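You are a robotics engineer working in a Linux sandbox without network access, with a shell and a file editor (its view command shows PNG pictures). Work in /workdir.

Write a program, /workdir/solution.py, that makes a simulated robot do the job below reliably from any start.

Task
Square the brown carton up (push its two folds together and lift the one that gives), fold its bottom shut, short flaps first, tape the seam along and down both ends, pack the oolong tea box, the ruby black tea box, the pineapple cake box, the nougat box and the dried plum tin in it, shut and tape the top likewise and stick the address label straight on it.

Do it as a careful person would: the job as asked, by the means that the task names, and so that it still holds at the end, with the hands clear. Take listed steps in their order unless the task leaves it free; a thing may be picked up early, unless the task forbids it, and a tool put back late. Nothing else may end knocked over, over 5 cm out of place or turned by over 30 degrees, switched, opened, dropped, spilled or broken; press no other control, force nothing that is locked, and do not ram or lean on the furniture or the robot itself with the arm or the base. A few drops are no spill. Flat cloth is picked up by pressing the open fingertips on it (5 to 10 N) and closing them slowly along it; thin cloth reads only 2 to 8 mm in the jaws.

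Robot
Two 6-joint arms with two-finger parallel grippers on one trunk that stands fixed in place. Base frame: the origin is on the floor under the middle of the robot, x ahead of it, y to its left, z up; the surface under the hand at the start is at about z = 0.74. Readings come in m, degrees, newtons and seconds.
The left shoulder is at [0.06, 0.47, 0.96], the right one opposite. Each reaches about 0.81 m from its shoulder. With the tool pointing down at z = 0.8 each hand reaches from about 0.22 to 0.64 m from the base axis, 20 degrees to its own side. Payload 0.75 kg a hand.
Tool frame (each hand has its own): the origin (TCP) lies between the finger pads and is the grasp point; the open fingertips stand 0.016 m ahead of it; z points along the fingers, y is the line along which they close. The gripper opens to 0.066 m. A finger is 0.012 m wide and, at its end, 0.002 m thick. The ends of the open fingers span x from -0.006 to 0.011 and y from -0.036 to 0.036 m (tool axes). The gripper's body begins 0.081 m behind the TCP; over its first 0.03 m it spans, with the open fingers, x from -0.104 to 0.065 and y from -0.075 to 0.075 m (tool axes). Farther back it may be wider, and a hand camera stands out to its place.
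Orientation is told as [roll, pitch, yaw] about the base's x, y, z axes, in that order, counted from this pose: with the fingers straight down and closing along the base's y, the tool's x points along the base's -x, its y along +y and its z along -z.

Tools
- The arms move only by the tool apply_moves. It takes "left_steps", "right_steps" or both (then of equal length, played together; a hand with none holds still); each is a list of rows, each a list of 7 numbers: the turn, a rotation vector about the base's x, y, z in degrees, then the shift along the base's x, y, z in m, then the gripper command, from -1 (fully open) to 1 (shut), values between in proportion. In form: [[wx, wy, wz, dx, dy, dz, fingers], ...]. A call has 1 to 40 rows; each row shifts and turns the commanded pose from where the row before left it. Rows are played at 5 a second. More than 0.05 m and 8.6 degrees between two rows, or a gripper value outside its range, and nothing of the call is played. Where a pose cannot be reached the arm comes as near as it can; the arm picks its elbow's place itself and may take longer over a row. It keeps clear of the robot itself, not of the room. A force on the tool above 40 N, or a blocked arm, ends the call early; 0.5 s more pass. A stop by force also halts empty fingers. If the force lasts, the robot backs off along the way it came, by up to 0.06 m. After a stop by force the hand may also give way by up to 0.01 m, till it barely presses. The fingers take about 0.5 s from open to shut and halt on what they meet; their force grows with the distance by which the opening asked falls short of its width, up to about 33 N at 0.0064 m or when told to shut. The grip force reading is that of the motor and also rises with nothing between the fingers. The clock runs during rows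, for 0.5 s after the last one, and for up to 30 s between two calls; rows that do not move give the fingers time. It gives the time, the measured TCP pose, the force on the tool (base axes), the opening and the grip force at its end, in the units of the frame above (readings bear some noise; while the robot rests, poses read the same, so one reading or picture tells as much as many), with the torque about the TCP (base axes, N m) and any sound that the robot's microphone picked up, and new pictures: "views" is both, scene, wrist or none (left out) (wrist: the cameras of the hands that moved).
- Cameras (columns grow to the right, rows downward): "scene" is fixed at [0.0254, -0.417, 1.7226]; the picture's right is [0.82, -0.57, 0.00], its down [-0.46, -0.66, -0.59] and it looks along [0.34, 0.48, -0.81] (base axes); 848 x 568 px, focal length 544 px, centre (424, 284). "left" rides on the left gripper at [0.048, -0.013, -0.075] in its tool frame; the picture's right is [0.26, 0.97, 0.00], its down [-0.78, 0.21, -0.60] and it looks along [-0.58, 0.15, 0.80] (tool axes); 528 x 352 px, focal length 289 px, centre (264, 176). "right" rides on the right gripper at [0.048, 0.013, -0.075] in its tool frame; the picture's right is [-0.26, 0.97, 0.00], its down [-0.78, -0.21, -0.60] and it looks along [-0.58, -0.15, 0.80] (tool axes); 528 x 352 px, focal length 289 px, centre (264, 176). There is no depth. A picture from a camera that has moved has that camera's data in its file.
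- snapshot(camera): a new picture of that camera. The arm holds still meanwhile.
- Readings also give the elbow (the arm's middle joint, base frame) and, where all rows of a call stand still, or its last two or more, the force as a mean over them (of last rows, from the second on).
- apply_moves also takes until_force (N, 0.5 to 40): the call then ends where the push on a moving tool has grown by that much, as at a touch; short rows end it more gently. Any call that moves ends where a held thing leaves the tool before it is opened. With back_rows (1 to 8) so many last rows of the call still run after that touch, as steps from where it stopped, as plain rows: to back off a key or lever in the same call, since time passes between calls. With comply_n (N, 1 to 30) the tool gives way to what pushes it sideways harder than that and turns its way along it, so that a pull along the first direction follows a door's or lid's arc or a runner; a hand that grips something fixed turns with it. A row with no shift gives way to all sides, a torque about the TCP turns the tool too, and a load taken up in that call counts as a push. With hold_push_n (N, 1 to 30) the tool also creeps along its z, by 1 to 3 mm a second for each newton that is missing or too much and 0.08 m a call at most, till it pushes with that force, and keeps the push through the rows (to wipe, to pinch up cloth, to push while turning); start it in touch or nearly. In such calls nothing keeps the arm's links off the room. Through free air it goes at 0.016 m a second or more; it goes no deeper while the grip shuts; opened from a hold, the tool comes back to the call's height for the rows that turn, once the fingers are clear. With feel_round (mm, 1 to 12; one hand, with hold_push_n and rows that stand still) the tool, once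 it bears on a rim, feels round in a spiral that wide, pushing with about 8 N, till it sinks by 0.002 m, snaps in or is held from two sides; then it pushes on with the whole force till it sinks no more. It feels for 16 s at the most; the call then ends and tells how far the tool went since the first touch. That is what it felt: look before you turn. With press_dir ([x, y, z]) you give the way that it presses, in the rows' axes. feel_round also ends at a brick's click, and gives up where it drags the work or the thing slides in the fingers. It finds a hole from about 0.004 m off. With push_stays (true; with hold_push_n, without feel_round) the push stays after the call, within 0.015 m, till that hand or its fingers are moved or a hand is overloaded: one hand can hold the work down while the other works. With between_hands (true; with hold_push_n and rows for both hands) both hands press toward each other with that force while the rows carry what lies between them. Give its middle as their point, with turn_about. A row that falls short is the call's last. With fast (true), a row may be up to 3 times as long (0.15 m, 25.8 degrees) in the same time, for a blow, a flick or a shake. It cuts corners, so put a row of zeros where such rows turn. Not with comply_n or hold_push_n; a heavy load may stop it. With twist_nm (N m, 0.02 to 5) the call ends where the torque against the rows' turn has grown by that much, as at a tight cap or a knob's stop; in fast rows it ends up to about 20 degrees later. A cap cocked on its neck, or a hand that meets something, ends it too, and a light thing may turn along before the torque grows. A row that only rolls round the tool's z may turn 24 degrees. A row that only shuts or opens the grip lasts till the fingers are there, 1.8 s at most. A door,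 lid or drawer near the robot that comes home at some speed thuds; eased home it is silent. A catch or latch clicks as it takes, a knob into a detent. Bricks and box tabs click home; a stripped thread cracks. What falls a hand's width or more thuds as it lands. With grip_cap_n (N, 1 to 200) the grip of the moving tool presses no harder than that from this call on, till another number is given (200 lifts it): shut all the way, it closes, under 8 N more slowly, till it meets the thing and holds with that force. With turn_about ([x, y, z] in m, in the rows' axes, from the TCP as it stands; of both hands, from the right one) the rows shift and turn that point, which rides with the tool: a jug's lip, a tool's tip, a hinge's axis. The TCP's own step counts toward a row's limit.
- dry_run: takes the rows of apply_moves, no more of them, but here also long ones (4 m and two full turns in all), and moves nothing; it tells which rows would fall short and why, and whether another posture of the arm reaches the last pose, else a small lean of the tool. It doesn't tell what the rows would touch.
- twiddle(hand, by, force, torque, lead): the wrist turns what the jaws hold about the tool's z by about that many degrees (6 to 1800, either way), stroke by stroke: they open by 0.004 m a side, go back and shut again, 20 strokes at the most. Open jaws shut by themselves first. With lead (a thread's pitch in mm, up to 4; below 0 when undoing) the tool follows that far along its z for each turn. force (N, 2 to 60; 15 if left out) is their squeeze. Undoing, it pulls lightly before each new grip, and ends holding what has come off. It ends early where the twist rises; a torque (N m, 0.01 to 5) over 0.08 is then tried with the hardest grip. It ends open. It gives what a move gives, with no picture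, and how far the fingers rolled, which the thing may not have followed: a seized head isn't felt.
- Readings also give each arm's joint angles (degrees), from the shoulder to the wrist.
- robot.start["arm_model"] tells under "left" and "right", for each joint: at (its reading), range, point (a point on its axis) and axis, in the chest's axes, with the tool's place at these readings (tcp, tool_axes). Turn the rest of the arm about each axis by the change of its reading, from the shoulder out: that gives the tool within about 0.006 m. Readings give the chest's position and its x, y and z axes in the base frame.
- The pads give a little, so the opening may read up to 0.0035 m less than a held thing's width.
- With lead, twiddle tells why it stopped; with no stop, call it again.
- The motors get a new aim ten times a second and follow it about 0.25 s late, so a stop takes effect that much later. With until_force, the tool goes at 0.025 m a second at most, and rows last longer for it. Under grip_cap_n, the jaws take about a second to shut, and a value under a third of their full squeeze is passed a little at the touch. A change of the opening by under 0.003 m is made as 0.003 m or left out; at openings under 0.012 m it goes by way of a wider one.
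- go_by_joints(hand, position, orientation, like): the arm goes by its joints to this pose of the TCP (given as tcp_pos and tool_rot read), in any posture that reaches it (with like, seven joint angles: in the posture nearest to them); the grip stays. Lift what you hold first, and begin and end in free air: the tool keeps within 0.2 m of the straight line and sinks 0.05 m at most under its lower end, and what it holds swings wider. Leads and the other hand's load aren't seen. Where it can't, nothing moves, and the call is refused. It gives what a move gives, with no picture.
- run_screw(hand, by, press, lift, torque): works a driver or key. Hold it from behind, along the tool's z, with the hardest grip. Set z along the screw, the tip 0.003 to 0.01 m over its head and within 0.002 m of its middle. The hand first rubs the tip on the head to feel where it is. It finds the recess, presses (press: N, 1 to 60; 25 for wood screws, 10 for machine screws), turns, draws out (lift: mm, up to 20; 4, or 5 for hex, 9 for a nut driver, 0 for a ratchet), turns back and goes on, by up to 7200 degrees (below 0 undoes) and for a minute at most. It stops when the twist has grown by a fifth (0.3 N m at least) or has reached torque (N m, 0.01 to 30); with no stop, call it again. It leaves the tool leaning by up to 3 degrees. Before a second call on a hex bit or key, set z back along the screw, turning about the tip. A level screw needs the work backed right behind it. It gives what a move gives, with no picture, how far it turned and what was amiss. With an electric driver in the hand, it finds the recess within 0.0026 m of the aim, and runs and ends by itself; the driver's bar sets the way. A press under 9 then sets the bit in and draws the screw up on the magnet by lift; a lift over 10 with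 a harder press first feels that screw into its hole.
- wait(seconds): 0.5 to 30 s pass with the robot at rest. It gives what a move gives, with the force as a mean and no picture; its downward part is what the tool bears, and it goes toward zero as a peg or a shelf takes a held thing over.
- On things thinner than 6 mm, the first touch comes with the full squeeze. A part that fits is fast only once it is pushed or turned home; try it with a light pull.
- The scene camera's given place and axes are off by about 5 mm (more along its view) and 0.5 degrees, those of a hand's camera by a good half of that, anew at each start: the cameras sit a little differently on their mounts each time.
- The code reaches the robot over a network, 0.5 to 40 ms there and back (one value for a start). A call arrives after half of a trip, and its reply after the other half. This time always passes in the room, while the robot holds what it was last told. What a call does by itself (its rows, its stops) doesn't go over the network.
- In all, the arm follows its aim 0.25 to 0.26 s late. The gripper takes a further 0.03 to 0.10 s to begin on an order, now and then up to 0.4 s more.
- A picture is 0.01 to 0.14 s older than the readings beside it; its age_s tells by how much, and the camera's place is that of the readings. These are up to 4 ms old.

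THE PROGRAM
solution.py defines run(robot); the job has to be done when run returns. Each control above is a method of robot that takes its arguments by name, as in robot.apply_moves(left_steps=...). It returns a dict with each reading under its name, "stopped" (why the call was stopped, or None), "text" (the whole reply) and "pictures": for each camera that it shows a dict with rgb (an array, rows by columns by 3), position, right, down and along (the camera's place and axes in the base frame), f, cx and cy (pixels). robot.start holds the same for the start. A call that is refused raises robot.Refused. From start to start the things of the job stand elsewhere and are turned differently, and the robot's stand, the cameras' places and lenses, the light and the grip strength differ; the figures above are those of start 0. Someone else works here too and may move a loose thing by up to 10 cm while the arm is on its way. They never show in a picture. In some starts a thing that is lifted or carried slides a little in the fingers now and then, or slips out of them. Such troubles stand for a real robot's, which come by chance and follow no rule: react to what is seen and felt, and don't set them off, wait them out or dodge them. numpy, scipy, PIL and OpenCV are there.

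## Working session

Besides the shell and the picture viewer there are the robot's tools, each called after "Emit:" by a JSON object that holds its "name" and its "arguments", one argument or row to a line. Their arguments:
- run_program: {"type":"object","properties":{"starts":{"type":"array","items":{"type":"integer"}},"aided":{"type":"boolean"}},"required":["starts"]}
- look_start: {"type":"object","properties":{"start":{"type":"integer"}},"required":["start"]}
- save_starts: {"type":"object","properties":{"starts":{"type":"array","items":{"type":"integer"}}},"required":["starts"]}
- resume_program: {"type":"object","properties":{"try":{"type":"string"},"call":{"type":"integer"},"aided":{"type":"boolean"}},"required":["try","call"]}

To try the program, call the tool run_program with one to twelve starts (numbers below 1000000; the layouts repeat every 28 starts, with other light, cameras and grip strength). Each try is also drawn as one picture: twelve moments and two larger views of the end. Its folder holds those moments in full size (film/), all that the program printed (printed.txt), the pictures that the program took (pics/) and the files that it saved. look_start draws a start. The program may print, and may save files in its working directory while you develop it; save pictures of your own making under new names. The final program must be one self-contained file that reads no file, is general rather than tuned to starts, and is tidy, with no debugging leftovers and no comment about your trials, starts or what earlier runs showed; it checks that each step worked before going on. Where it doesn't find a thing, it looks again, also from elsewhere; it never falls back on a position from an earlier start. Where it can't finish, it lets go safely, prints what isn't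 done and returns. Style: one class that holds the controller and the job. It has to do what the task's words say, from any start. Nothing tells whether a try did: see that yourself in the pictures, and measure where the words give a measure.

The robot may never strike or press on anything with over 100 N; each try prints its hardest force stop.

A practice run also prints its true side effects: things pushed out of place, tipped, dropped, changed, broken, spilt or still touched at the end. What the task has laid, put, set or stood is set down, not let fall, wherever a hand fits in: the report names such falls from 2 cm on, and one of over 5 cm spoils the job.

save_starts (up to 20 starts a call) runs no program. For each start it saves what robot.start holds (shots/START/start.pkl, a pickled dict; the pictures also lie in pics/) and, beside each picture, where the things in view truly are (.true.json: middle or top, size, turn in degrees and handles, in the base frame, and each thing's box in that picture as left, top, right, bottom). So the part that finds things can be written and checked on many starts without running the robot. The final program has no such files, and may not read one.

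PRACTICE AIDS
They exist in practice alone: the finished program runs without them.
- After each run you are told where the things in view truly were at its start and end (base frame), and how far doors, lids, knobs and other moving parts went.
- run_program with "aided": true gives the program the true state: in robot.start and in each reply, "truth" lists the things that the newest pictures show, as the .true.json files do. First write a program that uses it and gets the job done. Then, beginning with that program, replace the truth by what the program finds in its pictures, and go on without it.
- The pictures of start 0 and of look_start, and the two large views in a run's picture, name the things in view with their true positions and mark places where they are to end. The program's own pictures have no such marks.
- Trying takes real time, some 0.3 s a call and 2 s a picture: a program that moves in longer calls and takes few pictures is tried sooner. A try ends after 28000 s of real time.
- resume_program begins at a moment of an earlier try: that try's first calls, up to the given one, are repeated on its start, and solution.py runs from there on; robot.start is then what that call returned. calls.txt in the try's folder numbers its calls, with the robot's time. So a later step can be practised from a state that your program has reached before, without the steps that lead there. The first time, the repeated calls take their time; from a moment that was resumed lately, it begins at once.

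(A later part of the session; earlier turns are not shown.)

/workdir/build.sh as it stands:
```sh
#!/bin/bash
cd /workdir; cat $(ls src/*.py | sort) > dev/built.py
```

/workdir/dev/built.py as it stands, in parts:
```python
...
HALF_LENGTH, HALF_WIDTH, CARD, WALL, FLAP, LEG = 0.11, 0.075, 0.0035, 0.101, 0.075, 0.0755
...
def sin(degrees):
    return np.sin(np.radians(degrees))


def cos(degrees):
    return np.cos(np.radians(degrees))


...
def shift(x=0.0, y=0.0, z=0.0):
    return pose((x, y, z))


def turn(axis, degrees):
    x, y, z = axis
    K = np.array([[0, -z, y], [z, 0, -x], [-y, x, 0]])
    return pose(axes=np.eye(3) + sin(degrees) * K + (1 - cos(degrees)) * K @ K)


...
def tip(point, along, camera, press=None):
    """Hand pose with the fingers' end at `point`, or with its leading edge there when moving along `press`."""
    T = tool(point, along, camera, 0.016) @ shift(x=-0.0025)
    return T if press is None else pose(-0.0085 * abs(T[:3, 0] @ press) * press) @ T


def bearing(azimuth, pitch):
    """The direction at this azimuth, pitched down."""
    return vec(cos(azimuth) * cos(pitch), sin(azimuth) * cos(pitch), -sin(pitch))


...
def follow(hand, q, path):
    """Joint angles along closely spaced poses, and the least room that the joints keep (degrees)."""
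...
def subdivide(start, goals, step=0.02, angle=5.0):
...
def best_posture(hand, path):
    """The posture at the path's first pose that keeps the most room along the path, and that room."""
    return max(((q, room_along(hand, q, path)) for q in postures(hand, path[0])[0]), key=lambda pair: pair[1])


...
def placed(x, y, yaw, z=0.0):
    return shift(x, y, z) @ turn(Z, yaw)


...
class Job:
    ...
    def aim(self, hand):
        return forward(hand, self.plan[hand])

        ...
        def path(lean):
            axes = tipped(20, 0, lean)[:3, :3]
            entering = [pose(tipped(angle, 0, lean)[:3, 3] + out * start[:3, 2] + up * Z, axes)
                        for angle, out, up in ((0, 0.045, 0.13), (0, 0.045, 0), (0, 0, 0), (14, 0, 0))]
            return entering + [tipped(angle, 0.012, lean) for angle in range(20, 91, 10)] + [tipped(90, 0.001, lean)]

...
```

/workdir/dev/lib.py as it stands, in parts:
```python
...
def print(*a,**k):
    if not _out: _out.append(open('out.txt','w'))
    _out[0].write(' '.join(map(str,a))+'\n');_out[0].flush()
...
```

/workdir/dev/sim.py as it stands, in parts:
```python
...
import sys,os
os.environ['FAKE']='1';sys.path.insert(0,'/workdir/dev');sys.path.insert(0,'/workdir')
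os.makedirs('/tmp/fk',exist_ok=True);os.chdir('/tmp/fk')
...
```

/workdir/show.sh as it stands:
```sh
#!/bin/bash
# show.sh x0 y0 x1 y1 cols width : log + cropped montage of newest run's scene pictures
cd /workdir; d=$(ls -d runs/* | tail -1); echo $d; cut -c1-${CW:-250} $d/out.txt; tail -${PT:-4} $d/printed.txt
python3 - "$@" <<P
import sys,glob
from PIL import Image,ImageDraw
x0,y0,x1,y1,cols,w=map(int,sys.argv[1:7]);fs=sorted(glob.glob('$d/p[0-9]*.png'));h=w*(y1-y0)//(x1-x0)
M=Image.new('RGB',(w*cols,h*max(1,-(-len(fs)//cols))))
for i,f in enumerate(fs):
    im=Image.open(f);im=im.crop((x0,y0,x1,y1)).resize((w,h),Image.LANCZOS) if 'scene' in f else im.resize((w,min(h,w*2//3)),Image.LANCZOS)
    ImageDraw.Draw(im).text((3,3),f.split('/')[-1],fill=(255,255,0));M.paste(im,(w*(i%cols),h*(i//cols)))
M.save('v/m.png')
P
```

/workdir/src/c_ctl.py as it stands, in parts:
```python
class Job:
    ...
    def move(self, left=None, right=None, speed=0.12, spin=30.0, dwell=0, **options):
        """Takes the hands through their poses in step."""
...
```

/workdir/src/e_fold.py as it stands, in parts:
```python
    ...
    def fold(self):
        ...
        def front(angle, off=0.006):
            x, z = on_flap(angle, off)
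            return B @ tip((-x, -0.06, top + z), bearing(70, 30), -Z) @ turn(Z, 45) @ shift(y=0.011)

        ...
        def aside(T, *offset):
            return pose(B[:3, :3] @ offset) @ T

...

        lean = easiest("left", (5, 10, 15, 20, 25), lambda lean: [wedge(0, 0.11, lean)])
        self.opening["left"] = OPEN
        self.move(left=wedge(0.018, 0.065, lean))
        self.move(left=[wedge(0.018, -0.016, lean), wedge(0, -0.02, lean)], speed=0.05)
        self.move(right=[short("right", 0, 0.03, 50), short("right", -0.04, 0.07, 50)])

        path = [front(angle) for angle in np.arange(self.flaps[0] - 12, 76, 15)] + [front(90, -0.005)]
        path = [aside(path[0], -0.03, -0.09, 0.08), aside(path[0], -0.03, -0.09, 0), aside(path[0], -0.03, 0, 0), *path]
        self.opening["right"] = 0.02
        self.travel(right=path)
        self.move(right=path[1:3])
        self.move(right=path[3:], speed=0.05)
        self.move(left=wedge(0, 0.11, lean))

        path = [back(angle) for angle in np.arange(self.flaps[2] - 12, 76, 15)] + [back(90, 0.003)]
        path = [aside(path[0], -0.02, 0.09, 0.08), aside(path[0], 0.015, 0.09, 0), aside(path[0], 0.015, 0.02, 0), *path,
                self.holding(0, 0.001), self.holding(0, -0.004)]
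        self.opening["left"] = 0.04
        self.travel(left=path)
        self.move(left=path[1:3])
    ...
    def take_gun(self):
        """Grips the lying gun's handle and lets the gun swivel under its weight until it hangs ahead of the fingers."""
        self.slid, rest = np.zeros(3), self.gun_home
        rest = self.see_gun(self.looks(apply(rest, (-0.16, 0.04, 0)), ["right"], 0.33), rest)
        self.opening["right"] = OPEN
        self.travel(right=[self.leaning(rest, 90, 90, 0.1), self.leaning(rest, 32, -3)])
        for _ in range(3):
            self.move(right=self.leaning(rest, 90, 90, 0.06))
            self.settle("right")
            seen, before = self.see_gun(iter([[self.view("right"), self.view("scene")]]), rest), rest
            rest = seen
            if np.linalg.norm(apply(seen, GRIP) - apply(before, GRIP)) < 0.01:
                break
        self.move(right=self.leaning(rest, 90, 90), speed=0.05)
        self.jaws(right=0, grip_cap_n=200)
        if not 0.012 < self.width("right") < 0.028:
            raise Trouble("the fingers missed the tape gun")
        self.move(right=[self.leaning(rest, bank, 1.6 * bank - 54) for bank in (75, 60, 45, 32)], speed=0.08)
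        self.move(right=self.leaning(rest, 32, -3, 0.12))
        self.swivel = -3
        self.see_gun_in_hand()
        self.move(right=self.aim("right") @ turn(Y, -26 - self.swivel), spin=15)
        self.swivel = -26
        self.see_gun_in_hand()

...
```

```bash
cd /workdir && python3 - <<'E'
s=open('src/e_fold.py').read()
s=s.replace("path = [aside(path[0], -0.03, -0.09, 0.08), aside(path[0], -0.03, -0.09, 0), aside(path[0], -0.03, 0, 0), *path]","path = [aside(path[0], -0.03, -0.09, 0), aside(path[0], -0.03, 0, 0), *path]")
s=s.replace('''        self.move(right=path[1:3])
        self.move(right=path[3:], speed=0.05)''','''        self.move(right=path[1])
        self.move(right=path[2:], speed=0.05)''')
s=s.replace('''        self.move(right=self.aim("right") @ turn(Y, -26 - self.swivel), spin=15)
        self.swivel = -26
''','''        self.move(right=self.aim("right") @ turn(Y, min(0, -26 - self.swivel)), spin=15)
        self.swivel = min(self.swivel, -26)
''')
open('src/e_fold.py','w').write(s)
E
./build.sh; python3 dev/sim.py; cat > /tmp/t2.py <<'E'
import sys;sys.path.insert(0,'/workdir/dev')
from dev import *
for top in (.9185,.845):
 for x,y in ((.385,.06),(.385,.0),(.41,.04)):
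  B=placed(x,y,0);o=''
  for az,pi in ((70,30),(70,22),(80,25),(55,25),(45,30),(60,45)):
    def front(angle,off=.006,radius=.051):
        a,z=(HALF_WIDTH + CARD / 2 - radius * sin(angle) + off * cos(angle),radius * cos(angle) + off * sin(angle) - 0.0025)
        return B @ tip((-a, -0.06, top + z), bearing(az, pi), -Z) @ turn(Z, 45) @ shift(y=0.011)
    P=[front(a) for a in range(-12 if top>.9 else -50,91,15)];P=[shift(-.03,-.09)@P[0],shift(-.03)@P[0],*P,shift(z=.03)@P[-1],shift(0,-.15,.05)@P[-1]]
    q,r=best_posture('right',P);qs=np.array(follow('right',q,subdivide(P[0],P))[0]);o+=f' | {r:.0f} q4 {qs[:,3].min():.0f}..{qs[:,3].max():.0f} q5 {qs[:,4].min():.0f}..{qs[:,4].max():.0f}'
  print(top,x,y,o)
E
python3 /tmp/t2.py
```

```text
0 (0.47, 0.155, 0) 294s 102 calls {} [] 0 swings 
1 (0.42, 0.205, 0) 300s 106 calls {'fold:936r': (4, '(66,5,120,148,6,-105)')} [] 0 swings 
2 (0.47, 0.205, 1) 297s 102 calls {'fold:936r': (4, '(66,5,120,148,6,-105)')} [] 0 swings 
3 (0.52, 0.155, 0) 298s 103 calls {'strip:1045r': (3, '(58,34,34,-21,96,53)')} [] 2 swings 
4 (0.52, 0.155, 1) 299s 103 calls {'strip:1045r': (3, '(58,34,34,-21,96,53)')} [] 2 swings 
5 (0.42, 0.055, 1) 294s 102 calls {} [] 0 swings 
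6 (0.47, 0.005, 0) 292s 102 calls {} [] 0 swings 
7 (0.47, 0.005, 1) 293s 102 calls {} [] 0 swings 
8 (0.42, 0.105, 0) 295s 102 calls {} [] 0 swings 
0.9185 0.385 0.06  | -0 q4 87..148 q5 6..31 | 13 q4 -73..-11 q5 -37..-19 | 15 q4 89..124 q5 21..46 | 6 q4 -43..57 q5 -21..-12 | -0 q4 52..92 q5 -29..-6 | 11 q4 -20..30 q5 17..25
0.9185 0.385 0.0  | 4 q4 82..133 q5 10..41 | 17 q4 97..158 q5 23..46 | 21 q4 83..119 q5 27..55 | 9 q4 -66..46 q5 -24..-15 | -2 q4 -54..85 q5 -27..-4 | 9 q4 -16..40 q5 15..30
0.9185 0.41 0.04  | 3 q4 83..123 q5 9..36 | 15 q4 101..155 q5 21..41 | 19 q4 86..115 q5 25..50 | 5 q4 -58..46 q5 -21..-11 | -2 q4 -22..88 q5 -25..-4 | 11 q4 -12..37 q5 17..28
0.845 0.385 0.06  | 13 q4 -66..1 q5 -34..-19 | 26 q4 -54..1 q5 -48..-32 | 26 q4 -75..-25 q5 -48..-32 | 19 q4 -21..39 q5 -43..-25 | 16 q4 12..68 q5 -38..-22 | -1 q4 -116..66 q5 5..14
0.845 0.385 0.0  | 18 q4 -76..-6 q5 -42..-24 | 19 q4 -66..-5 q5 -54..-38 | 23 q4 96..150 q5 38..55 | 21 q4 -37..32 q5 -47..-30 | 18 q4 -11..59 q5 -40..-24 | -96 q4 26..271 q5 -20..-4
0.845 0.41 0.04  | 15 q4 -74..-10 q5 -38..-21 | 28 q4 -62..-7 q5 -49..-34 | 28 q4 -81..-33 q5 -51..-34 | 19 q4 -32..31 q5 -43..-25 | 14 q4 -4..61 q5 -36..-20 | -72 q4 28..247 q5 -18..-5
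```

```bash
cd /workdir && sed -i 's/bearing(70, 30), -Z) @ turn(Z, 45)/bearing(76, 24), -Z) @ turn(Z, 45)/' src/e_fold.py && ./build.sh && python3 dev/sim.py
```

```text
0 (0.47, 0.155, 0) 294s 102 calls {} [] 0 swings 
1 (0.42, 0.205, 0) 300s 106 calls {} [] 0 swings 
2 (0.47, 0.205, 1) 297s 102 calls {} [] 0 swings 
3 (0.52, 0.155, 0) 299s 103 calls {'strip:1045r': (3, '(58,34,34,-21,96,53)')} [] 2 swings 
4 (0.52, 0.155, 1) 299s 103 calls {'strip:1045r': (3, '(58,34,34,-21,96,53)')} [] 2 swings 
5 (0.42, 0.055, 1) 294s 102 calls {} [] 0 swings 
6 (0.47, 0.005, 0) 292s 102 calls {} [] 0 swings 
7 (0.47, 0.005, 1) 293s 102 calls {} [] 0 swings 
8 (0.42, 0.105, 0) 295s 102 calls {} [] 0 swings 
```

Emit:
{"name": "resume_program", "arguments": {
  "try": "066_start0",
  "call": 110,
  "aided": true
}}

```text
start 0: the program ran to its end; ended at 210 s after 42 calls; force stops 0; side effects: none; picture: runs/067_start0/film.png
truly, at the start (base frame, m): brown carton middle [0.47, 0.155, 0.742], turned -90.0 degrees; oolong tea box middle [0.555, 0.452, 0.766], turned -92.0 degrees; brown carton inside top [0.425, 0.155, 0.818], turned -90.0 degrees; ruby black tea box middle [0.551, 0.358, 0.766], turned -92.0 degrees; pineapple cake box middle [0.442, 0.456, 0.764], turned -92.0 degrees; nougat box middle [0.438, 0.362, 0.764], turned -92.0 degrees; dried plum tin middle [0.343, 0.413, 0.766], turned -92.0 degrees; address label middle [0.419, -0.387, 0.815], turned -91.0 degrees; label feeder middle [0.445, -0.388, 0.777], turned -91.0 degrees; white parts board middle [0.455, 0.409, 0.743], turned -92.0 degrees; brown carton left bottom flap middle [0.385, 0.19, 0.748], turned to 0.0 degrees (shut 90.0, open 0.0); brown carton front bottom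 flap middle [0.381, 0.155, 0.742], turned to 0.0 degrees (shut 90.0, open 0.0); brown carton left wall middle [0.47, 0.19, 0.748], turned to 2.0 degrees (shut 90.0, open 0.0); red tape gun middle [0.492, -0.218, 0.769], turned 3.0 degrees; brown carton left top flap middle [0.555, 0.19, 0.748], turned to 0.0 degrees (shut 90.0, open 0.0); brown carton front top flap middle [0.559, 0.155, 0.742], turned to 0.0 degrees (shut 90.0, open 0.0)
truly, at the end (base frame, m): brown carton middle [0.406, -0.081, 0.866], turned -8.0 degrees; oolong tea box middle [0.555, 0.452, 0.766], turned -92.0 degrees; brown carton inside top [0.416, -0.005, 0.911], turned -8.0 degrees; ruby black tea box middle [0.551, 0.358, 0.766], turned -92.0 degrees; pineapple cake box middle [0.442, 0.456, 0.764], turned -92.0 degrees; nougat box middle [0.438, 0.362, 0.764], turned -92.0 degrees; dried plum tin middle [0.343, 0.413, 0.766], turned -92.0 degrees; address label middle [0.419, -0.387, 0.815], turned -91.0 degrees; brown carton back bottom flap middle [0.433, 0.069, 0.955], turned to 1.3 degrees (shut 90.0, open 0.0); brown carton back wall middle [0.433, 0.07, 0.866], turned to 92.3 degrees (shut 90.0, open 0.0); brown carton left bottom flap middle [0.344, 0.003, 0.925], turned to 72.2 degrees (shut 90.0, open 0.0); brown carton left wall middle [0.309, 0.01, 0.866], turned to 87.7 degrees (shut 90.0, open 0.0); brown carton back top flap middle [0.433, 0.07, 0.778], turned to -0.2 degrees (shut 90.0, open 0.0); brown carton right bottom flap middle [0.494, -0.015, 0.925], turned to 71.8 degrees (shut 90.0, open 0.0); brown carton left top flap middle [0.309, 0.01, 0.782], turned to 0.0 degrees (shut 90.0, open 0.0); brown carton front bottom flap middle [0.406, -0.08, 0.955], turned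 to 1.3 degrees (shut 90.0, open 0.0)
truly, parts that move: brown carton left bottom flap turns from 90 (shut) to 0 (open) degrees: 0 at the start, -1 to 134.1 on the way, 72.2 at the end; brown carton front bottom flap turns from 90 (shut) to 0 (open) degrees: 0 at the start, 0 to 7.9 on the way, 1.3 at the end; brown carton left wall turns from 90 (shut) to 0 (open) degrees: 2 at the start, 2 to 135 on the way, 87.7 at the end; brown carton left top flap turns from 90 (shut) to 0 (open) degrees: 0 at the start, 0 to 0 on the way, 0 at the end; brown carton front top flap turns from 90 (shut) to 0 (open) degrees: 0 at the start, 0 to 3.7 on the way, 1.4 at the end; brown carton back bottom flap turns from 90 (shut) to 0 (open) degrees: 0 at the start, -5.7 to 9.7 on the way, 1.3 at the end; brown carton back wall turns from 90 (shut) to 0 (open) degrees: 141 at the start, 45 to 141 on the way, 92.3 at the end; brown carton right bottom flap turns from 90 (shut) to 0 (open) degrees: 0 at the start, 0 to 133.8 on the way, 71.8 at the end
```

```bash
cd /workdir && ./show.sh 200 100 700 480 2 600
```

```text
runs/067_start0
[112] 157s fold l:(380,231,946) e(-6,1,2) r(0,0,1) F(1,0,2) w0 r:(405,-183,946) e(2,-1,2) r(0,0,0) F(1,1,2) w0 
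       carton(310,20,866,-87,90) 
[116] 164s fold l:(393,100,893) e(1,-4,6) r(-1,-1,0) F(2,-3,8) w0 r:(396,-53,890) e(-2,3,3) r(0,-1,0) F(0,2,8) w0 
       carton(312,21,866,-87,90) lbf=134 rbf=134 
[118] 166s fold 
       lbf=72 rbf=107 
[120] 167s fold l:(430,49,990) e(2,0,-3) r(0,-1,0) F(-6,6,-3) w66 
[122] 170s fold l:(435,32,915) e(5,1,7) r(0,-1,0) F(-4,6,6) w66 
       carton(313,17,866,-88,90) Kw=93 lbf=113 lw=87 rw=87 
[124] 172s fold r:(401,-137,993) e(0,1,0) r(0,0,0) F(5,3,-1) w0 
       rbf=102 
[127] 176s fold r:(260,-48,984) e(-1,2,4) r(1,0,0) F(-2,-3,0) w20 
       rbf=98 
[129] 180s fold r:(356,-41,929) e(-3,5,2) r(1,-1,0) F(-6,-4,2) w20 
       carton(360,-12,866,-66,90) lbf=115 rbf=88 
[131] 182s fold l:(429,30,1035) e(0,-1,-2) r(1,-1,0) F(-7,8,-5) w66 
       carton(358,-7,866,-64,90) lbf=82 rbf=76 
[134] 187s fold l:(518,120,973) e(-3,-1,-2) r(0,1,-1) F(-7,2,0) w40 
       carton(360,-8,866,-64,90) 
[136] 192s fold l:(432,135,933) e(43,38,9) r(-1,-1,6) F(13,23,8) w38 
       carton(392,-40,866,-24,90) Kbf=10 Kw=90 fbf=8 ftf=4 lbf=72 lw=90 
[138] 195s fold r:(365,-194,1040) e(-1,2,2) r(1,0,0) F(4,2,-1) w20 
       carton(406,-81,866,-8,90) Kbf=1 Kw=92 fbf=1 lw=88 rbf=72 
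   fit1 card n2 (429,-3,15,91,90,90,90,90) q0.30 sd(2,2,1,1,12,12,12,12)
   fit2 card n2 (438,26,6,77,85,90,89,94) q0.26 sd(1,1,1,1,5,30,29,6)
   fit3 card n4 (438,26,4,78,89,90,90,90) q0.29 sd(1,1,1,1,10,12,12,3)
   fit4 card n4 (438,26,4,77,86,91,68,91) q0.28 sd(1,0,1,1,4,30,3,3)
   fit5 card n6 (437,9,9,89,90,90,90,83) q0.17 sd(1,1,1,0,12,12,12,3)
   fit6 card n6 (444,26,0,82,90,90,74,82) q0.28 sd(1,0,0,0,30,30,3,2)
FAILED folded Trouble('the carton is not to be seen') line [949, 738, 706]
```

View /workdir/runs/067_start0/film.png

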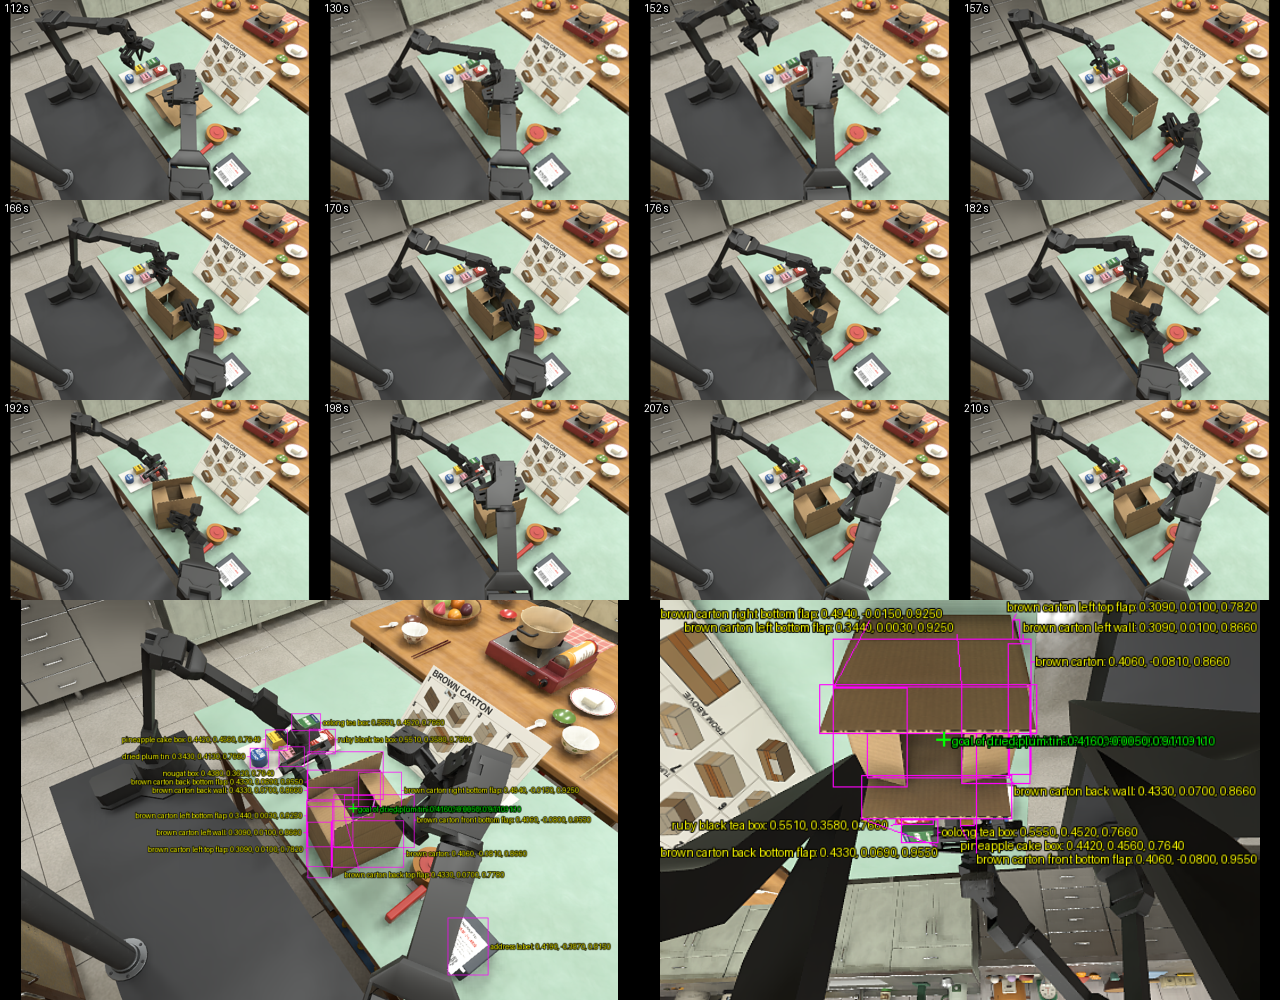

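```bash
cd /workdir && grep -l "unwedge" runs/*/out.txt; for f in $(grep -l "unwedge" runs/*/out.txt | head -3); do echo == $f; cut -c1-170 $f | head -48; done; tail -5 runs/066_start0/out.txt
```

```text
runs/051_start0/out.txt
runs/052_start0/out.txt
== runs/051_start0/out.txt
       carton(417,40,792,-92,90) Ktf=-57 ftf=-56 lbf=90 ltf=-55 rtf=-54 
[421] 676s reach l:(352,249,970) e(3,0,0) r(0,0,0) F(-3,1,-1) w0 
[422] 680s reach by joints r:(332,-162,957) e(-3,1,-14) r(-1,2,0) F(2,2,-1) w0 
[423] 682s out l:(351,249,870) e(1,0,0) r(0,0,0) F(1,0,2) w0 r:(331,-163,868) e(-4,0,-2) r(0,0,0) F(1,0,2) w0 
[425] 688s short l:(346,117,822) e(1,-5,8) r(-1,-1,0) F(0,-3,13) w0 r:(342,-34,818) e(3,3,5) r(1,0,0) F(2,2,7) w0 
       fbf=90 ltf=134 rtf=134 
[427] 690s rise l:(345,119,917) e(0,2,2) r(0,0,0) F(0,0,-3) w0 r:(340,-37,840) e(1,1,2) r(1,0,0) F(1,0,6) w0 
       ltf=73 rtf=109 
[429] 691s above l:(378,62,921) e(-1,1,1) r(0,0,0) F(-4,6,-1) w66 
[430] 694s wedge l:(379,41,836) e(1,-2,1) r(0,0,0) F(-5,6,1) w66 
       ltf=108 
[432] 696s leave r:(340,-119,919) e(3,0,0) r(0,0,0) F(3,3,-2) w0 
       rtf=97 
[434] 698s reach by joints r:(170,-107,954) e(0,0,-1) r(0,0,0) F(1,4,-1) w0 
[435] 700s front r:(173,-17,876) e(0,-1,1) r(0,0,0) F(1,-3,2) w20 
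[437] 704s front r:(274,-18,902) e(-4,2,0) r(0,0,1) F(-5,-4,2) w20 
       Ktf=28 
[439] 706s flat r:(300,-17,866) e(-1,5,12) r(1,-1,0) F(-5,-7,11) w19 
       Ktf=91 
[441] 708s unwedge l:(376,42,965) e(-1,-1,0) r(0,0,0) F(1,0,-3) w66 
       carton(417,46,792,-90,90) ltf=90 rtf=90 tin(305,128,766,0,0) nougat(302,46,761,177,0) tea(388,108,766,1,0) 
[443] 712s reach l:(523,105,979) e(0,0,0) r(0,0,0) F(-6,1,0) w40 
[444] 714s back l:(530,108,876) e(7,4,7) r(-1,0,1) F(5,0,5) w39 
       carton(416,48,792,-89,90) ftf=-67 tin(303,128,766,1,0) 
[446] 718s back l:(419,108,921) e(5,0,25) r(-2,0,1) F(0,5,15) w41 
       carton(405,53,792,-84,90) ftf=18 tin(286,123,766,6,0) nougat(292,42,760,-177,0) tea(371,112,766,6,0) 
[448] 720s back l:(395,107,864) e(4,-2,9) r(-1,0,1) F(2,-1,8) w40 
       carton(408,50,792,-86,90) ftf=88 tin(291,123,766,4,0) nougat(295,42,760,-179,0) tea(376,109,766,5,0) 
[450] 722s slide l:(350,107,862) e(8,-4,12) r(-2,-2,0) F(-1,2,12) w40 
       ftf=90 
[452] 725s free r:(294,-170,963) e(-1,1,-2) r(0,0,0) F(2,3,-2) w20 
SAVED closed call 453
== runs/052_start0/out.txt
       carton(417,40,792,-92,90) Ktf=-57 ftf=-56 lbf=90 ltf=-55 rtf=-54 
[421] 676s reach l:(352,249,970) e(2,0,0) r(0,0,0) F(-3,1,-1) w0 
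[422] 680s reach by joints r:(331,-163,955) e(-4,0,-15) r(-1,2,1) F(1,2,-2) w0 
[423] 682s out l:(351,250,870) e(2,1,-1) r(0,0,0) F(1,0,2) w0 r:(331,-163,868) e(-4,1,-3) r(0,0,0) F(2,-1,2) w0 
[425] 689s short l:(346,117,822) e(0,-6,8) r(-1,-1,0) F(-2,-4,13) w0 r:(343,-35,819) e(4,2,5) r(1,0,-1) F(1,3,8) w0 
       fbf=90 ltf=134 rtf=134 
[427] 690s rise l:(345,119,917) e(0,2,2) r(0,0,0) F(1,0,-4) w0 r:(340,-37,840) e(1,1,2) r(0,0,0) F(0,1,4) w0 
       ltf=73 rtf=109 
[429] 692s above l:(378,62,921) e(-1,1,1) r(0,0,0) F(-4,5,-2) w66 
[430] 694s wedge l:(379,42,835) e(1,-1,0) r(0,0,0) F(-4,6,0) w66 
       ltf=108 
[432] 696s leave r:(340,-120,919) e(3,0,0) r(0,0,0) F(4,3,-2) w0 
       rtf=97 
[434] 698s reach by joints r:(170,-107,955) e(0,-1,0) r(0,0,0) F(1,4,0) w0 
[435] 700s front r:(173,-17,876) e(0,0,1) r(0,0,0) F(1,-3,2) w20 
[437] 704s front r:(274,-18,902) e(-4,2,1) r(0,0,0) F(-4,-4,3) w20 
       Ktf=28 
[439] 706s flat r:(300,-17,866) e(-1,4,12) r(1,-1,0) F(-5,-7,11) w19 
       Ktf=91 
[441] 708s unwedge l:(377,42,965) e(-1,-1,0) r(0,0,0) F(1,0,-3) w66 
       carton(416,47,792,-90,90) ltf=90 rtf=90 tin(305,128,766,0,0) nougat(302,46,761,177,0) tea(388,108,766,1,0) 
[443] 712s reach l:(517,131,979) e(1,1,0) r(0,0,0) F(-8,2,0) w40 
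[444] 714s back l:(518,130,870) e(2,1,1) r(0,0,0) F(2,0,1) w40 
[446] 718s back l:(422,114,899) e(4,1,3) r(0,-1,0) F(9,-3,-2) w39 
       ftf=29 tin(303,128,766,1,0) 
[448] 720s back l:(396,112,868) e(5,-2,12) r(-1,-1,0) F(5,-2,4) w40 
       ftf=84 
[450] 721s slide l:(349,111,863) e(7,-5,12) r(-2,-1,0) F(-2,1,11) w40 
       ftf=90 
[452] 724s free r:(295,-170,963) e(-1,1,-3) r(0,0,0) F(3,4,-1) w20 
SAVED closed call 453
[454] 726s above r:(376,-239,879) e(0,1,0) r(0,0,0) F(-2,-4,1) w20 
[456] 728s down r:(407,-239,769) e(0,1,0) r(0,0,0) F(-2,-2,2) w66 
[457] 730s grip r:(408,-239,768) e(2,0,-1) r(0,0,0) F(-4,-2,2) w22 
[458] 734s raise r:(537,-217,991) e(-1,-1,-11) r(-1,1,0) F(-1,0,-6) w22 
       GUN (268,-74,786) phi=86 bank=24 skew=-14 | b=-22 p=-0.6 in(75,-29,220)
[460] 735s tilt r:(537,-217,990) e(-1,-1,-12) r(-1,1,0) F(6,4,-4) w22 
       GUN (278,-71,790) phi=85 bank=27 skew=-12 | b=-23 p=0.1 in(78,-27,219)
SAVED armed call 461
[462] 739s over r:(325,-76,1072) e(-3,0,-8) r(-1,1,0) F(1,0,-2) w22 
       GUN (-12,-4,869) phi=52 bank=-2 skew=0 | b=-24 p=-1.1 in(83,-36,217)
  [464] !! heard: rip, rip, rip
[464] 743s tack r:(332,-163,1045) e(-1,1,4) r(1,0,-1) F(3,3,3) w22 
       GUN (4,-73,855) phi=46 bank=0 skew=1 | b=-23 p=2.4 in(81,-22,219)
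  [466] !! heard: rip, snap
[466] 747s snap r:(334,-310,1098) e(-1,-1,-5) r(-1,0,0) F(1,1,-7) w22 
       GUN (4,-238,897) phi=52 bank=-0 skew=0 | b=-23 p=-1.0 in(76,-36,219)
[468] 749s lift l:(343,114,920) e(0,-2,-1) r(0,0,0) F(0,0,-3) w40 
       carton(303,21,869,-89,90) Kw=91 lw=89 rw=89 
[104] 149s through l:(462,87,1054) e(-2,-1,4) r(-1,1,0) F(-8,5,-3) w25 r:(311,-25,1054) e(1,3,4) r(0,-1,0) F(0,0,-3) w25 
       carton(310,20,866,-87,90) 
   fit1 card n3 (392,24,2,92,-2,2,2,-1) q0.70 sd(0,1,0,0,1,1,1,1)
SAVED square call 110
```

```bash
cd /workdir && grep -l "fbf=9\|fbf=8" runs/*/out.txt; for f in $(grep -l "Kbf=8\|Kbf=9" runs/*/out.txt | head -3); do echo == $f; cut -c1-190 $f | head -42; done; grep -n "def close\|def fold\|def shut" dev/*.py
```

```text
runs/037_start0/out.txt
runs/038_start0/out.txt
runs/039_start0/out.txt
runs/040_start0/out.txt
runs/041_start0/out.txt
runs/042_start0/out.txt
runs/043_start0/out.txt
runs/044_start0/out.txt
runs/045_start0/out.txt
runs/046_start0/out.txt
runs/047_start0/out.txt
runs/048_start0/out.txt
runs/049_start0/out.txt
runs/050_start0/out.txt
runs/051_start0/out.txt
runs/052_start0/out.txt
runs/067_start0/out.txt
== runs/037_start0/out.txt
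       Kbf=40 fbf=38 lbf=86 rbf=86 C(307,-60,866) y-92 t90 GUN (460,-369,860) phi=89 bank=8 skew=-3 | b=-10 p=-0.3 in(33,-30,238)
[212] 370s up l:(416,115,1027) e(0,-2,-1) r(0,0,0) F(0,0,-3) w26 
[213] 372s reach l:(386,11,1008) e(0,0,1) r(0,0,0) F(-5,4,0) w66 
[213] 372s settled l:(386,11,1008) e(0,0,1) r(0,0,0) F(-5,4,0) w66 r:(416,-344,1097) e(0,-1,0) r(0,0,0) F(-1,0,-5) w22 
[215] 374s z0.96 l:(385,10,974) e(-1,-1,7) r(-1,0,0) F(0,0,6) w66 
       Kbf=52 fbf=49 lbf=87 rbf=87 C(307,-60,866) y-92 t90 GUN (87,-303,860) phi=89 bank=8 skew=-5 | b=-10 p=-0.3 in(33,-30,238)
[217] 375s z0.94 l:(386,9,961) e(0,-2,14) r(-1,-1,0) F(1,0,10) w66 
       Kbf=63 fbf=61 lbf=88 rbf=88 C(308,-60,866) y-92 t90 GUN (87,-303,860) phi=89 bank=8 skew=-5 | b=-10 p=-0.3 in(33,-30,238)
[219] 377s z0.92 l:(388,8,946) e(1,-3,19) r(-2,-1,0) F(1,0,13) w66 
       Kbf=78 fbf=78 lbf=89 rbf=89 C(307,-60,866) y-92 t90 GUN (87,-303,860) phi=89 bank=8 skew=-5 | b=-10 p=-0.3 in(32,-30,238)
[221] 378s z0.905 l:(389,6,937) e(2,-5,24) r(-3,-1,1) F(1,-1,15) w66 
       Kbf=90 fbf=90 lbf=90 rbf=90 C(307,-60,866) y-92 t90 GUN (87,-303,860) phi=89 bank=8 skew=-5 | b=-10 p=-0.3 in(32,-30,238)
       Kbf=90 fbf=90 lbf=90 rbf=90 C(307,-60,866) y-92 t90 GUN (87,-303,860) phi=89 bank=8 skew=-5 | b=-10 p=-0.3 in(32,-30,238)
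SAVED held call 223
[224] 382s over r:(372,-194,1167) e(2,0,-1) r(0,-1,-1) F(-4,-2,-6) w22 
       Kbf=90 fbf=90 lbf=90 rbf=90 C(307,-60,866) y-92 t90 GUN (-5,-3,961) phi=51 bank=-2 skew=1 | b=-11 p=-1.2 in(40,-36,237)
[228] 384s over r:(373,-194,1145) e(1,-1,-4) r(0,0,0) F(5,4,-1) w22 
       Kbf=90 fbf=90 lbf=90 rbf=90 C(307,-60,866) y-92 t90 GUN (1,-1,941) phi=50 bank=-0 skew=0 | b=-11 p=-1.0 in(40,-35,236)
[230] 385s touch r:(371,-192,1131) e(-1,2,3) r(1,0,0) F(5,2,2) w22 
       Kbf=90 fbf=90 lbf=90 rbf=90 C(307,-60,866) y-92 t90 GUN (1,6,930) phi=49 bank=-0 skew=1 | b=-11 p=-0.6 in(39,-34,237)
SAVED touch call 231
  [232] !! heard: rip
[232] 386s roll r:(372,-191,1126) e(-1,2,7) r(2,0,-1) F(2,0,7) w22 
       Kbf=90 fbf=90 lbf=90 rbf=90 C(307,-60,866) y-92 t90 GUN (1,14,929) phi=47 bank=0 skew=1 | b=-11 p=0.7 in(40,-28,238)
  [234] !! heard: rip
[234] 388s roll r:(370,-222,1127) e(-2,1,8) r(1,0,-1) F(5,3,2) w22 
       Kbf=90 fbf=90 lbf=90 rbf=90 C(307,-60,866) y-92 t90 GUN (0,-18,930) phi=47 bank=1 skew=-1 | b=-11 p=1.4 in(40,-26,238)
  [236] !! heard: rip
[236] 390s roll r:(369,-251,1126) e(-2,2,7) r(2,0,0) F(3,3,2) w22 
       Kbf=90 fbf=90 lbf=90 rbf=90 C(307,-60,866) y-92 t90 GUN (2,-47,929) phi=47 bank=1 skew=-0 | b=-11 p=1.0 in(38,-28,238)
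  [238] !! heard: rip
[238] 392s roll r:(366,-281,1125) e(-3,3,7) r(2,0,0) F(3,2,1) w22 
       Kbf=90 fbf=90 lbf=90 rbf=90 C(307,-60,866) y-92 t90 GUN (-1,-75,930) phi=46 bank=1 skew=-1 | b=-11 p=1.2 in(38,-27,238)
SAVED rolled call 241
== runs/038_start0/out.txt
       Kbf=90 fbf=90 lbf=90 rbf=90 C(307,-60,866) y-92 t90 GUN (-1,-77,929) phi=47 bank=1 skew=-1 | b=-11 p=0.9 in(38,-28,238)
[243] 395s edge r:(364,-326,1110) e(-1,2,6) r(1,-1,0) F(4,2,1) w22 
       Kbf=90 fbf=90 lbf=90 rbf=90 C(307,-60,866) y-92 t90 GUN (2,-102,930) phi=41 bank=0 skew=1 | b=-11 p=1.1 in(37,-27,238)
  [245] !! heard: rip
[245] 397s corner r:(365,-344,1102) e(0,0,7) r(1,0,-1) F(1,-2,3) w22 
       Kbf=90 fbf=90 lbf=90 rbf=90 C(307,-60,866) y-92 t90 GUN (4,-114,927) phi=39 bank=-0 skew=1 | b=-11 p=0.9 in(37,-28,238)
[247] 398s corner r:(367,-349,1097) e(2,-2,13) r(2,-1,-2) F(0,-9,12) w22 
       Kbf=90 fbf=90 lbf=90 rbf=90 C(309,-60,866) y-92 t90 GUN (4,-119,923) phi=38 bank=-1 skew=1 | b=-13 p=0.3 in(44,-31,236)
[249] 400s down r:(369,-352,1079) e(4,-5,21) r(3,-2,-3) F(-1,-15,18) w23 
       Kbf=90 fbf=90 lbf=90 rbf=90 C(311,-48,866) y-91 t90 GUN (9,-106,924) phi=32 bank=-0 skew=2 | b=-13 p=5.9 in(47,-9,236)
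[251] 402s down r:(373,-351,1070) e(7,-4,32) r(5,-3,-5) F(-1,-17,26) w23 
       Kbf=90 fbf=90 ftf=-8 lbf=90 rbf=90 C(322,-42,866) y-91 t90 GUN (19,-99,923) phi=30 bank=1 skew=3 | b=-14 p=6.1 in(48,-7,236)
SAVED down call 252
[253] 404s phi50 r:(373,-321,1101) e(7,-7,37) r(4,-5,-4) F(1,-16,24) w23 
       Kbf=90 fbf=90 ftf=-12 lbf=90 rbf=90 C(328,-42,865) y-91 t90 GUN (25,-100,922) phi=41 bank=4 skew=2 | b=-13 p=5.7 in(46,-9,236)
[255] 406s phi57 r:(368,-293,1116) e(1,-5,38) r(4,-5,-3) F(-7,-14,22) w23 
       Kbf=90 fbf=90 ftf=-18 lbf=90 rbf=90 C(335,-41,863) y-91 t90 GUN (32,-99,922) phi=48 bank=7 skew=3 | b=-9 p=6.1 in(30,-7,237)
[257] 407s phi64 r:(365,-262,1090) e(-3,-1,0) r(0,0,0) F(-4,-3,-7) w22 
       Kbf=90 fbf=90 ftf=-11 lbf=90 rbf=90 C(326,-41,865) y-91 t90 GUN (24,-145,861) phi=69 bank=6 skew=4 | b=-4 p=-4.6 in(9,-48,233)
[259] 409s phi71 r:(368,-234,1097) e(-1,-2,0) r(0,0,0) F(-4,-2,-7) w22 
       Kbf=90 fbf=90 ftf=-10 lbf=90 rbf=90 C(325,-41,866) y-91 t90 GUN (27,-146,863) phi=77 bank=7 skew=3 | b=-4 p=-4.6 in(8,-48,234)
SAVED tilt call 260
[261] 412s away r:(367,-289,1089) e(0,0,0) r(0,0,0) F(5,2,-1) w22 
       Kbf=90 fbf=90 ftf=-10 lbf=90 rbf=90 C(324,-41,866) y-91 t90 GUN (26,-171,860) phi=69 bank=6 skew=3 | b=-4 p=-4.3 in(9,-47,234)
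  [263] !! heard: snap
[263] 415s away r:(363,-355,1103) e(-2,-1,-1) r(0,0,0) F(5,1,-4) w22 
       Kbf=90 fbf=90 ftf=-10 lbf=90 rbf=90 C(324,-41,866) y-91 t90 GUN (27,-221,877) phi=65 bank=6 skew=4 | b=-4 p=-4.4 in(7,-48,234)
[265] 417s left up l:(383,11,973) e(-3,-1,0) r(0,0,-1) F(0,0,-2) w66 
       Kbf=90 fbf=90 lbf=90 rbf=90 C(318,-41,866) y-91 t90 GUN (26,-220,878) phi=65 bank=6 skew=3 | b=-4 p=-4.1 in(7,-47,235)
SAVED free call 266
['brown carton', 'oolong tea box', 'brown carton inside', 'ruby black tea box', 'pineapple cake box', 'nougat box', 'dried plum tin', 'address label', 'brown carton left bottom flap', 'brown
== runs/039_start0/out.txt
       Kbf=90 fbf=90 lbf=90 rbf=90 C(307,-60,866) y-92 t90 GUN (-1,-77,929) phi=47 bank=1 skew=-1 | b=-11 p=0.9 in(38,-28,238)
[243] 397s edge r:(364,-363,1105) e(-1,-2,1) r(0,0,0) F(-1,1,-2) w22 
       Kbf=90 fbf=90 lbf=90 rbf=90 C(307,-60,866) y-92 t90 GUN (1,-142,923) phi=41 bank=-1 skew=1 | b=-11 p=-0.8 in(37,-35,237)
[245] 399s corner r:(364,-367,1080) e(0,-2,2) r(0,0,0) F(0,0,-2) w22 
       Kbf=90 fbf=90 lbf=90 rbf=90 C(307,-60,866) y-92 t90 GUN (3,-146,898) phi=41 bank=0 skew=1 | b=-11 p=-0.9 in(37,-35,237)
SAVED out call 246
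[247] 401s down r:(362,-367,1045) e(-2,-1,1) r(1,-1,-1) F(0,0,-2) w22 
       Kbf=90 fbf=90 lbf=90 rbf=90 C(307,-60,866) y-92 t90 GUN (1,-144,863) phi=41 bank=0 skew=1 | b=-11 p=-0.5 in(37,-34,237)
[249] 403s in-0.13 r:(363,-358,1044) e(-2,-2,1) r(1,0,0) F(3,-1,-3) w22 
       Kbf=90 fbf=90 lbf=90 rbf=90 C(307,-60,866) y-92 t90 GUN (-2,-134,864) phi=41 bank=-1 skew=1 | b=-11 p=-0.4 in(39,-34,237)
[251] 404s in-0.124 r:(363,-352,1044) e(-2,-2,1) r(1,0,0) F(5,-1,-4) w22 
       Kbf=90 fbf=90 lbf=90 rbf=90 C(307,-60,866) y-92 t90 GUN (-3,-131,862) phi=41 bank=-1 skew=1 | b=-12 p=-1.1 in(39,-36,236)
[253] 405s in-0.118 r:(364,-346,1044) e(-2,-2,0) r(0,0,0) F(1,-2,-4) w22 
       Kbf=90 fbf=90 lbf=90 rbf=90 C(307,-60,866) y-92 t90 GUN (-1,-127,858) phi=42 bank=-1 skew=1 | b=-11 p=-1.7 in(38,-39,237)
[255] 406s in-0.112 r:(364,-341,1044) e(-2,-3,0) r(0,0,0) F(4,-3,-3) w22 
       Kbf=90 fbf=90 lbf=90 rbf=90 C(307,-60,866) y-92 t90 GUN (-2,-126,855) phi=44 bank=-1 skew=1 | b=-12 p=-3.0 in(39,-44,236)
SAVED down call 256
[257] 407s phi48 r:(366,-315,1065) e(-1,-1,1) r(0,-1,0) F(1,0,-7) w22 
       Kbf=90 fbf=90 lbf=90 rbf=90 C(307,-60,866) y-92 t90 GUN (1,-129,857) phi=52 bank=-0 skew=1 | b=-11 p=-3.6 in(38,-45,235)
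[259] 409s phi54 r:(368,-297,1079) e(0,-5,1) r(0,-1,0) F(-4,-5,-4) w22 
       Kbf=90 fbf=90 lbf=90 rbf=90 C(307,-60,866) y-92 t90 GUN (3,-134,858) phi=58 bank=-0 skew=1 | b=-11 p=-3.2 in(38,-44,235)
[261] 410s phi60 r:(371,-276,1091) e(3,-7,3) r(0,-1,0) F(-4,-8,-1) w22 
       Kbf=90 fbf=90 lbf=90 rbf=90 C(307,-60,866) y-92 t90 GUN (4,-139,861) phi=65 bank=-0 skew=0 | b=-12 p=-3.8 in(42,-46,235)
[263] 412s phi66 r:(371,-253,1102) e(2,-8,5) r(0,-2,0) F(-4,-8,1) w23 
       Kbf=90 fbf=90 lbf=90 rbf=90 C(307,-60,866) y-92 t90 GUN (2,-149,864) phi=73 bank=0 skew=1 | b=-13 p=-6.5 in(43,-56,231)
SAVED tilt call 264
  [265] !! heard: snap
[265] 415s away r:(366,-305,1088) e(0,-1,-1) r(0,0,0) F(5,2,-3) w23 
       Kbf=90 fbf=90 lbf=90 rbf=90 C(307,-60,866) y-92 t90 GUN (-7,-177,855) phi=67 bank=-2 skew=1 | b=-12 p=-6.7 in(42,-57,231)
[267] 418s away r:(365,-354,1104) e(0,0,1) r(1,0,0) F(1,1,-6) w23 
       Kbf=90 fbf=90 lbf=90 rbf=90 C(307,-60,866) y-92 t90 GUN (-3,-225,872) phi=67 bank=-1 skew=1 | b=-12 p=-6.5 in(40,-57,232)
SAVED free call 268
dev/built.py:879:    def folding_place(self):
dev/built.py:888:    def fold(self):
dev/steps.py:58:def close(b,B,H,start,pic=True):
```

```bash
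cd /workdir && for r in 027 028 029 030 031 032 033 034 035 036; do f=$(ls runs/${r}_*/out.txt | head -1); echo == $f $(wc -l < $f) $(grep -c "bf=" $f); done; grep -n "lbf\|Kbf" runs/02[0-9]*/out.txt runs/03[0-5]*/out.txt | cut -d: -f1 | uniq -c
```

```text
== runs/027_start0/out.txt 1 0
== runs/028_start0/out.txt 20 9
== runs/029_start0/out.txt 20 8
== runs/030_start0/out.txt 22 13
== runs/031_start0/out.txt 52 17
== runs/032_start0/out.txt 33 8
== runs/033_start0/out.txt 26 8
== runs/034_start0/out.txt 25 8
== runs/035_start0/out.txt 31 11
== runs/036_start0/out.txt 88 0
     11 runs/020_start0/out.txt
      2 runs/021_start0/out.txt
      6 runs/022_start0/out.txt
     14 runs/023_start0/out.txt
      5 runs/024_start0/out.txt
      8 runs/025_start0/out.txt
     11 runs/026_start0/out.txt
     10 runs/028_start0/out.txt
      9 runs/029_start0/out.txt
     14 runs/030_start0/out.txt
     19 runs/031_start0/out.txt
      9 runs/032_start0/out.txt
      9 runs/033_start0/out.txt
      9 runs/034_start0/out.txt
     11 runs/035_start0/out.txt
```

```bash
cd /workdir && ls runs/030_start0 | head -30; for r in 050; do cut -c1-170 runs/${r}_start0/out.txt | head -50; done
```

```text
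calls.txt
film
film.png
hist.pkl
log.txt
out.txt
pics
printed.txt
solution.py
st_short.pkl
       carton(417,40,792,-92,90) Ktf=-57 ftf=-56 lbf=90 ltf=-55 rtf=-54 
[421] 676s reach l:(352,249,970) e(3,0,0) r(0,0,0) F(-3,1,-1) w0 
[422] 680s reach by joints r:(333,-162,968) e(-3,1,-2) r(0,0,0) F(1,1,2) w0 
[423] 682s out l:(351,249,870) e(1,0,0) r(0,0,0) F(1,0,2) w0 r:(331,-163,868) e(-4,1,-2) r(0,0,0) F(1,0,2) w0 
[426] 686s short l:(347,131,905) e(2,2,-1) r(0,0,0) F(-4,6,0) w0 r:(344,-48,905) e(5,-5,0) r(0,0,-1) F(-4,-6,0) w0 
       ltf=31 rbf=90 rtf=33 
[428] 690s short l:(348,116,821) e(3,-9,14) r(-2,-1,0) F(-1,-5,19) w0 r:(345,-34,818) e(5,5,11) r(1,-1,-1) F(1,4,13) w0 
       fbf=90 ltf=133 rtf=134 
[430] 692s rise l:(346,116,914) e(1,-1,0) r(0,0,0) F(0,1,-4) w0 r:(343,-38,841) e(4,1,3) r(0,0,0) F(0,2,4) w0 
       Kbf=90 ltf=74 rtf=107 
[432] 693s above l:(343,62,920) e(1,1,0) r(0,0,0) F(-4,5,-1) w66 
[433] 696s wedge l:(342,43,833) e(1,0,2) r(0,0,0) F(-3,6,0) w66 
       ltf=108 
[435] 698s leave r:(337,-120,921) e(0,-1,1) r(0,0,0) F(3,4,-1) w0 
       rtf=102 
[437] 702s reach r:(488,-124,953) e(1,-5,0) r(-1,0,0) F(-6,-2,0) w0 
[438] 704s front r:(492,-34,875) e(2,-4,3) r(0,0,0) F(-6,-4,1) w0 
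[440] 708s front r:(394,-30,898) e(7,-4,2) r(0,0,0) F(8,3,-2) w0 
       carton(414,36,792,-93,90) ftf=33 tin(307,125,766,-4,0) nougat(300,43,761,173,0) tea(382,-16,766,177,0) tea(390,100,766,-3,0) 
[442] 711s flat l:(340,40,947) e(-1,-3,2) r(0,0,0) F(-1,1,-3) w66 r:(371,-27,858) e(6,-2,4) r(0,0,0) F(3,-1,4) w0 
       carton(374,33,792,-103,90) ftf=10 ltf=75 rtf=75 tin(284,137,766,-13,0) nougat(263,58,760,164,0) tea(335,-14,766,167,0) tea(361,99,766,-13,0) 
[444] 716s reach l:(170,115,984) e(1,-2,1) r(0,0,0) F(2,-4,0) w40 
[445] 717s back l:(170,115,875) e(1,-2,2) r(0,-1,0) F(1,-1,4) w40 
       carton(370,32,798,-104,93) Ktf=-69 ftf=7 rtf=73 tin(282,137,767,-14,3) nougat(261,59,761,163,3) tea(332,-15,769,166,3) tea(359,98,771,-13,3) 
[447] 721s back l:(266,109,897) e(-8,-4,3) r(0,0,-2) F(-11,5,7) w41 
       carton(375,26,792,-106,90) Ktf=10 tin(291,136,766,-16,0) nougat(266,58,760,161,0) tea(333,-19,766,164,0) tea(366,93,766,-16,0) 
  [449] !! stopped in row 6 (left hand): the force on the tool passed its limit at 42 N (the readings are from after the stop); the commanded pose is now the measured one
[449] 724s back l:(282,104,877) e(0,0,0) r(0,0,0) F(-1,4,4) w41 
       carton(389,14,792,-112,90) tin(316,131,766,-22,0) nougat(283,56,760,155,0) tea(342,-27,766,158,0) tea(386,82,766,-22,0) 
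  [451] !! stopped in row 8 (left hand): the force on the tool passed its limit at 40 N (the readings are from after the stop); the commanded pose is now the measured one
[451] 726s slide l:(328,101,871) e(0,0,0) r(0,0,0) F(-2,2,2) w39 
       carton(421,-13,792,-123,90) Ktf=5 ltf=80 tin(372,117,766,-33,0) nougat(325,49,760,144,0) tea(367,-43,766,147,0) tea(431,54,766,-33,0) 
[453] 728s free r:(403,-204,957) e(44,-28,-3) r(-1,-1,-5) F(5,2,-7) w0 
       carton(429,-170,898,-120,108) Ktf=-9 ftf=-6 ltf=74 tin(375,-45,832,-31,18) nougat(343,-122,832,147,18) tea(385,-209,866,150,18) tea(444,-108,862,-29,18) 
SAVED closed call 454
```

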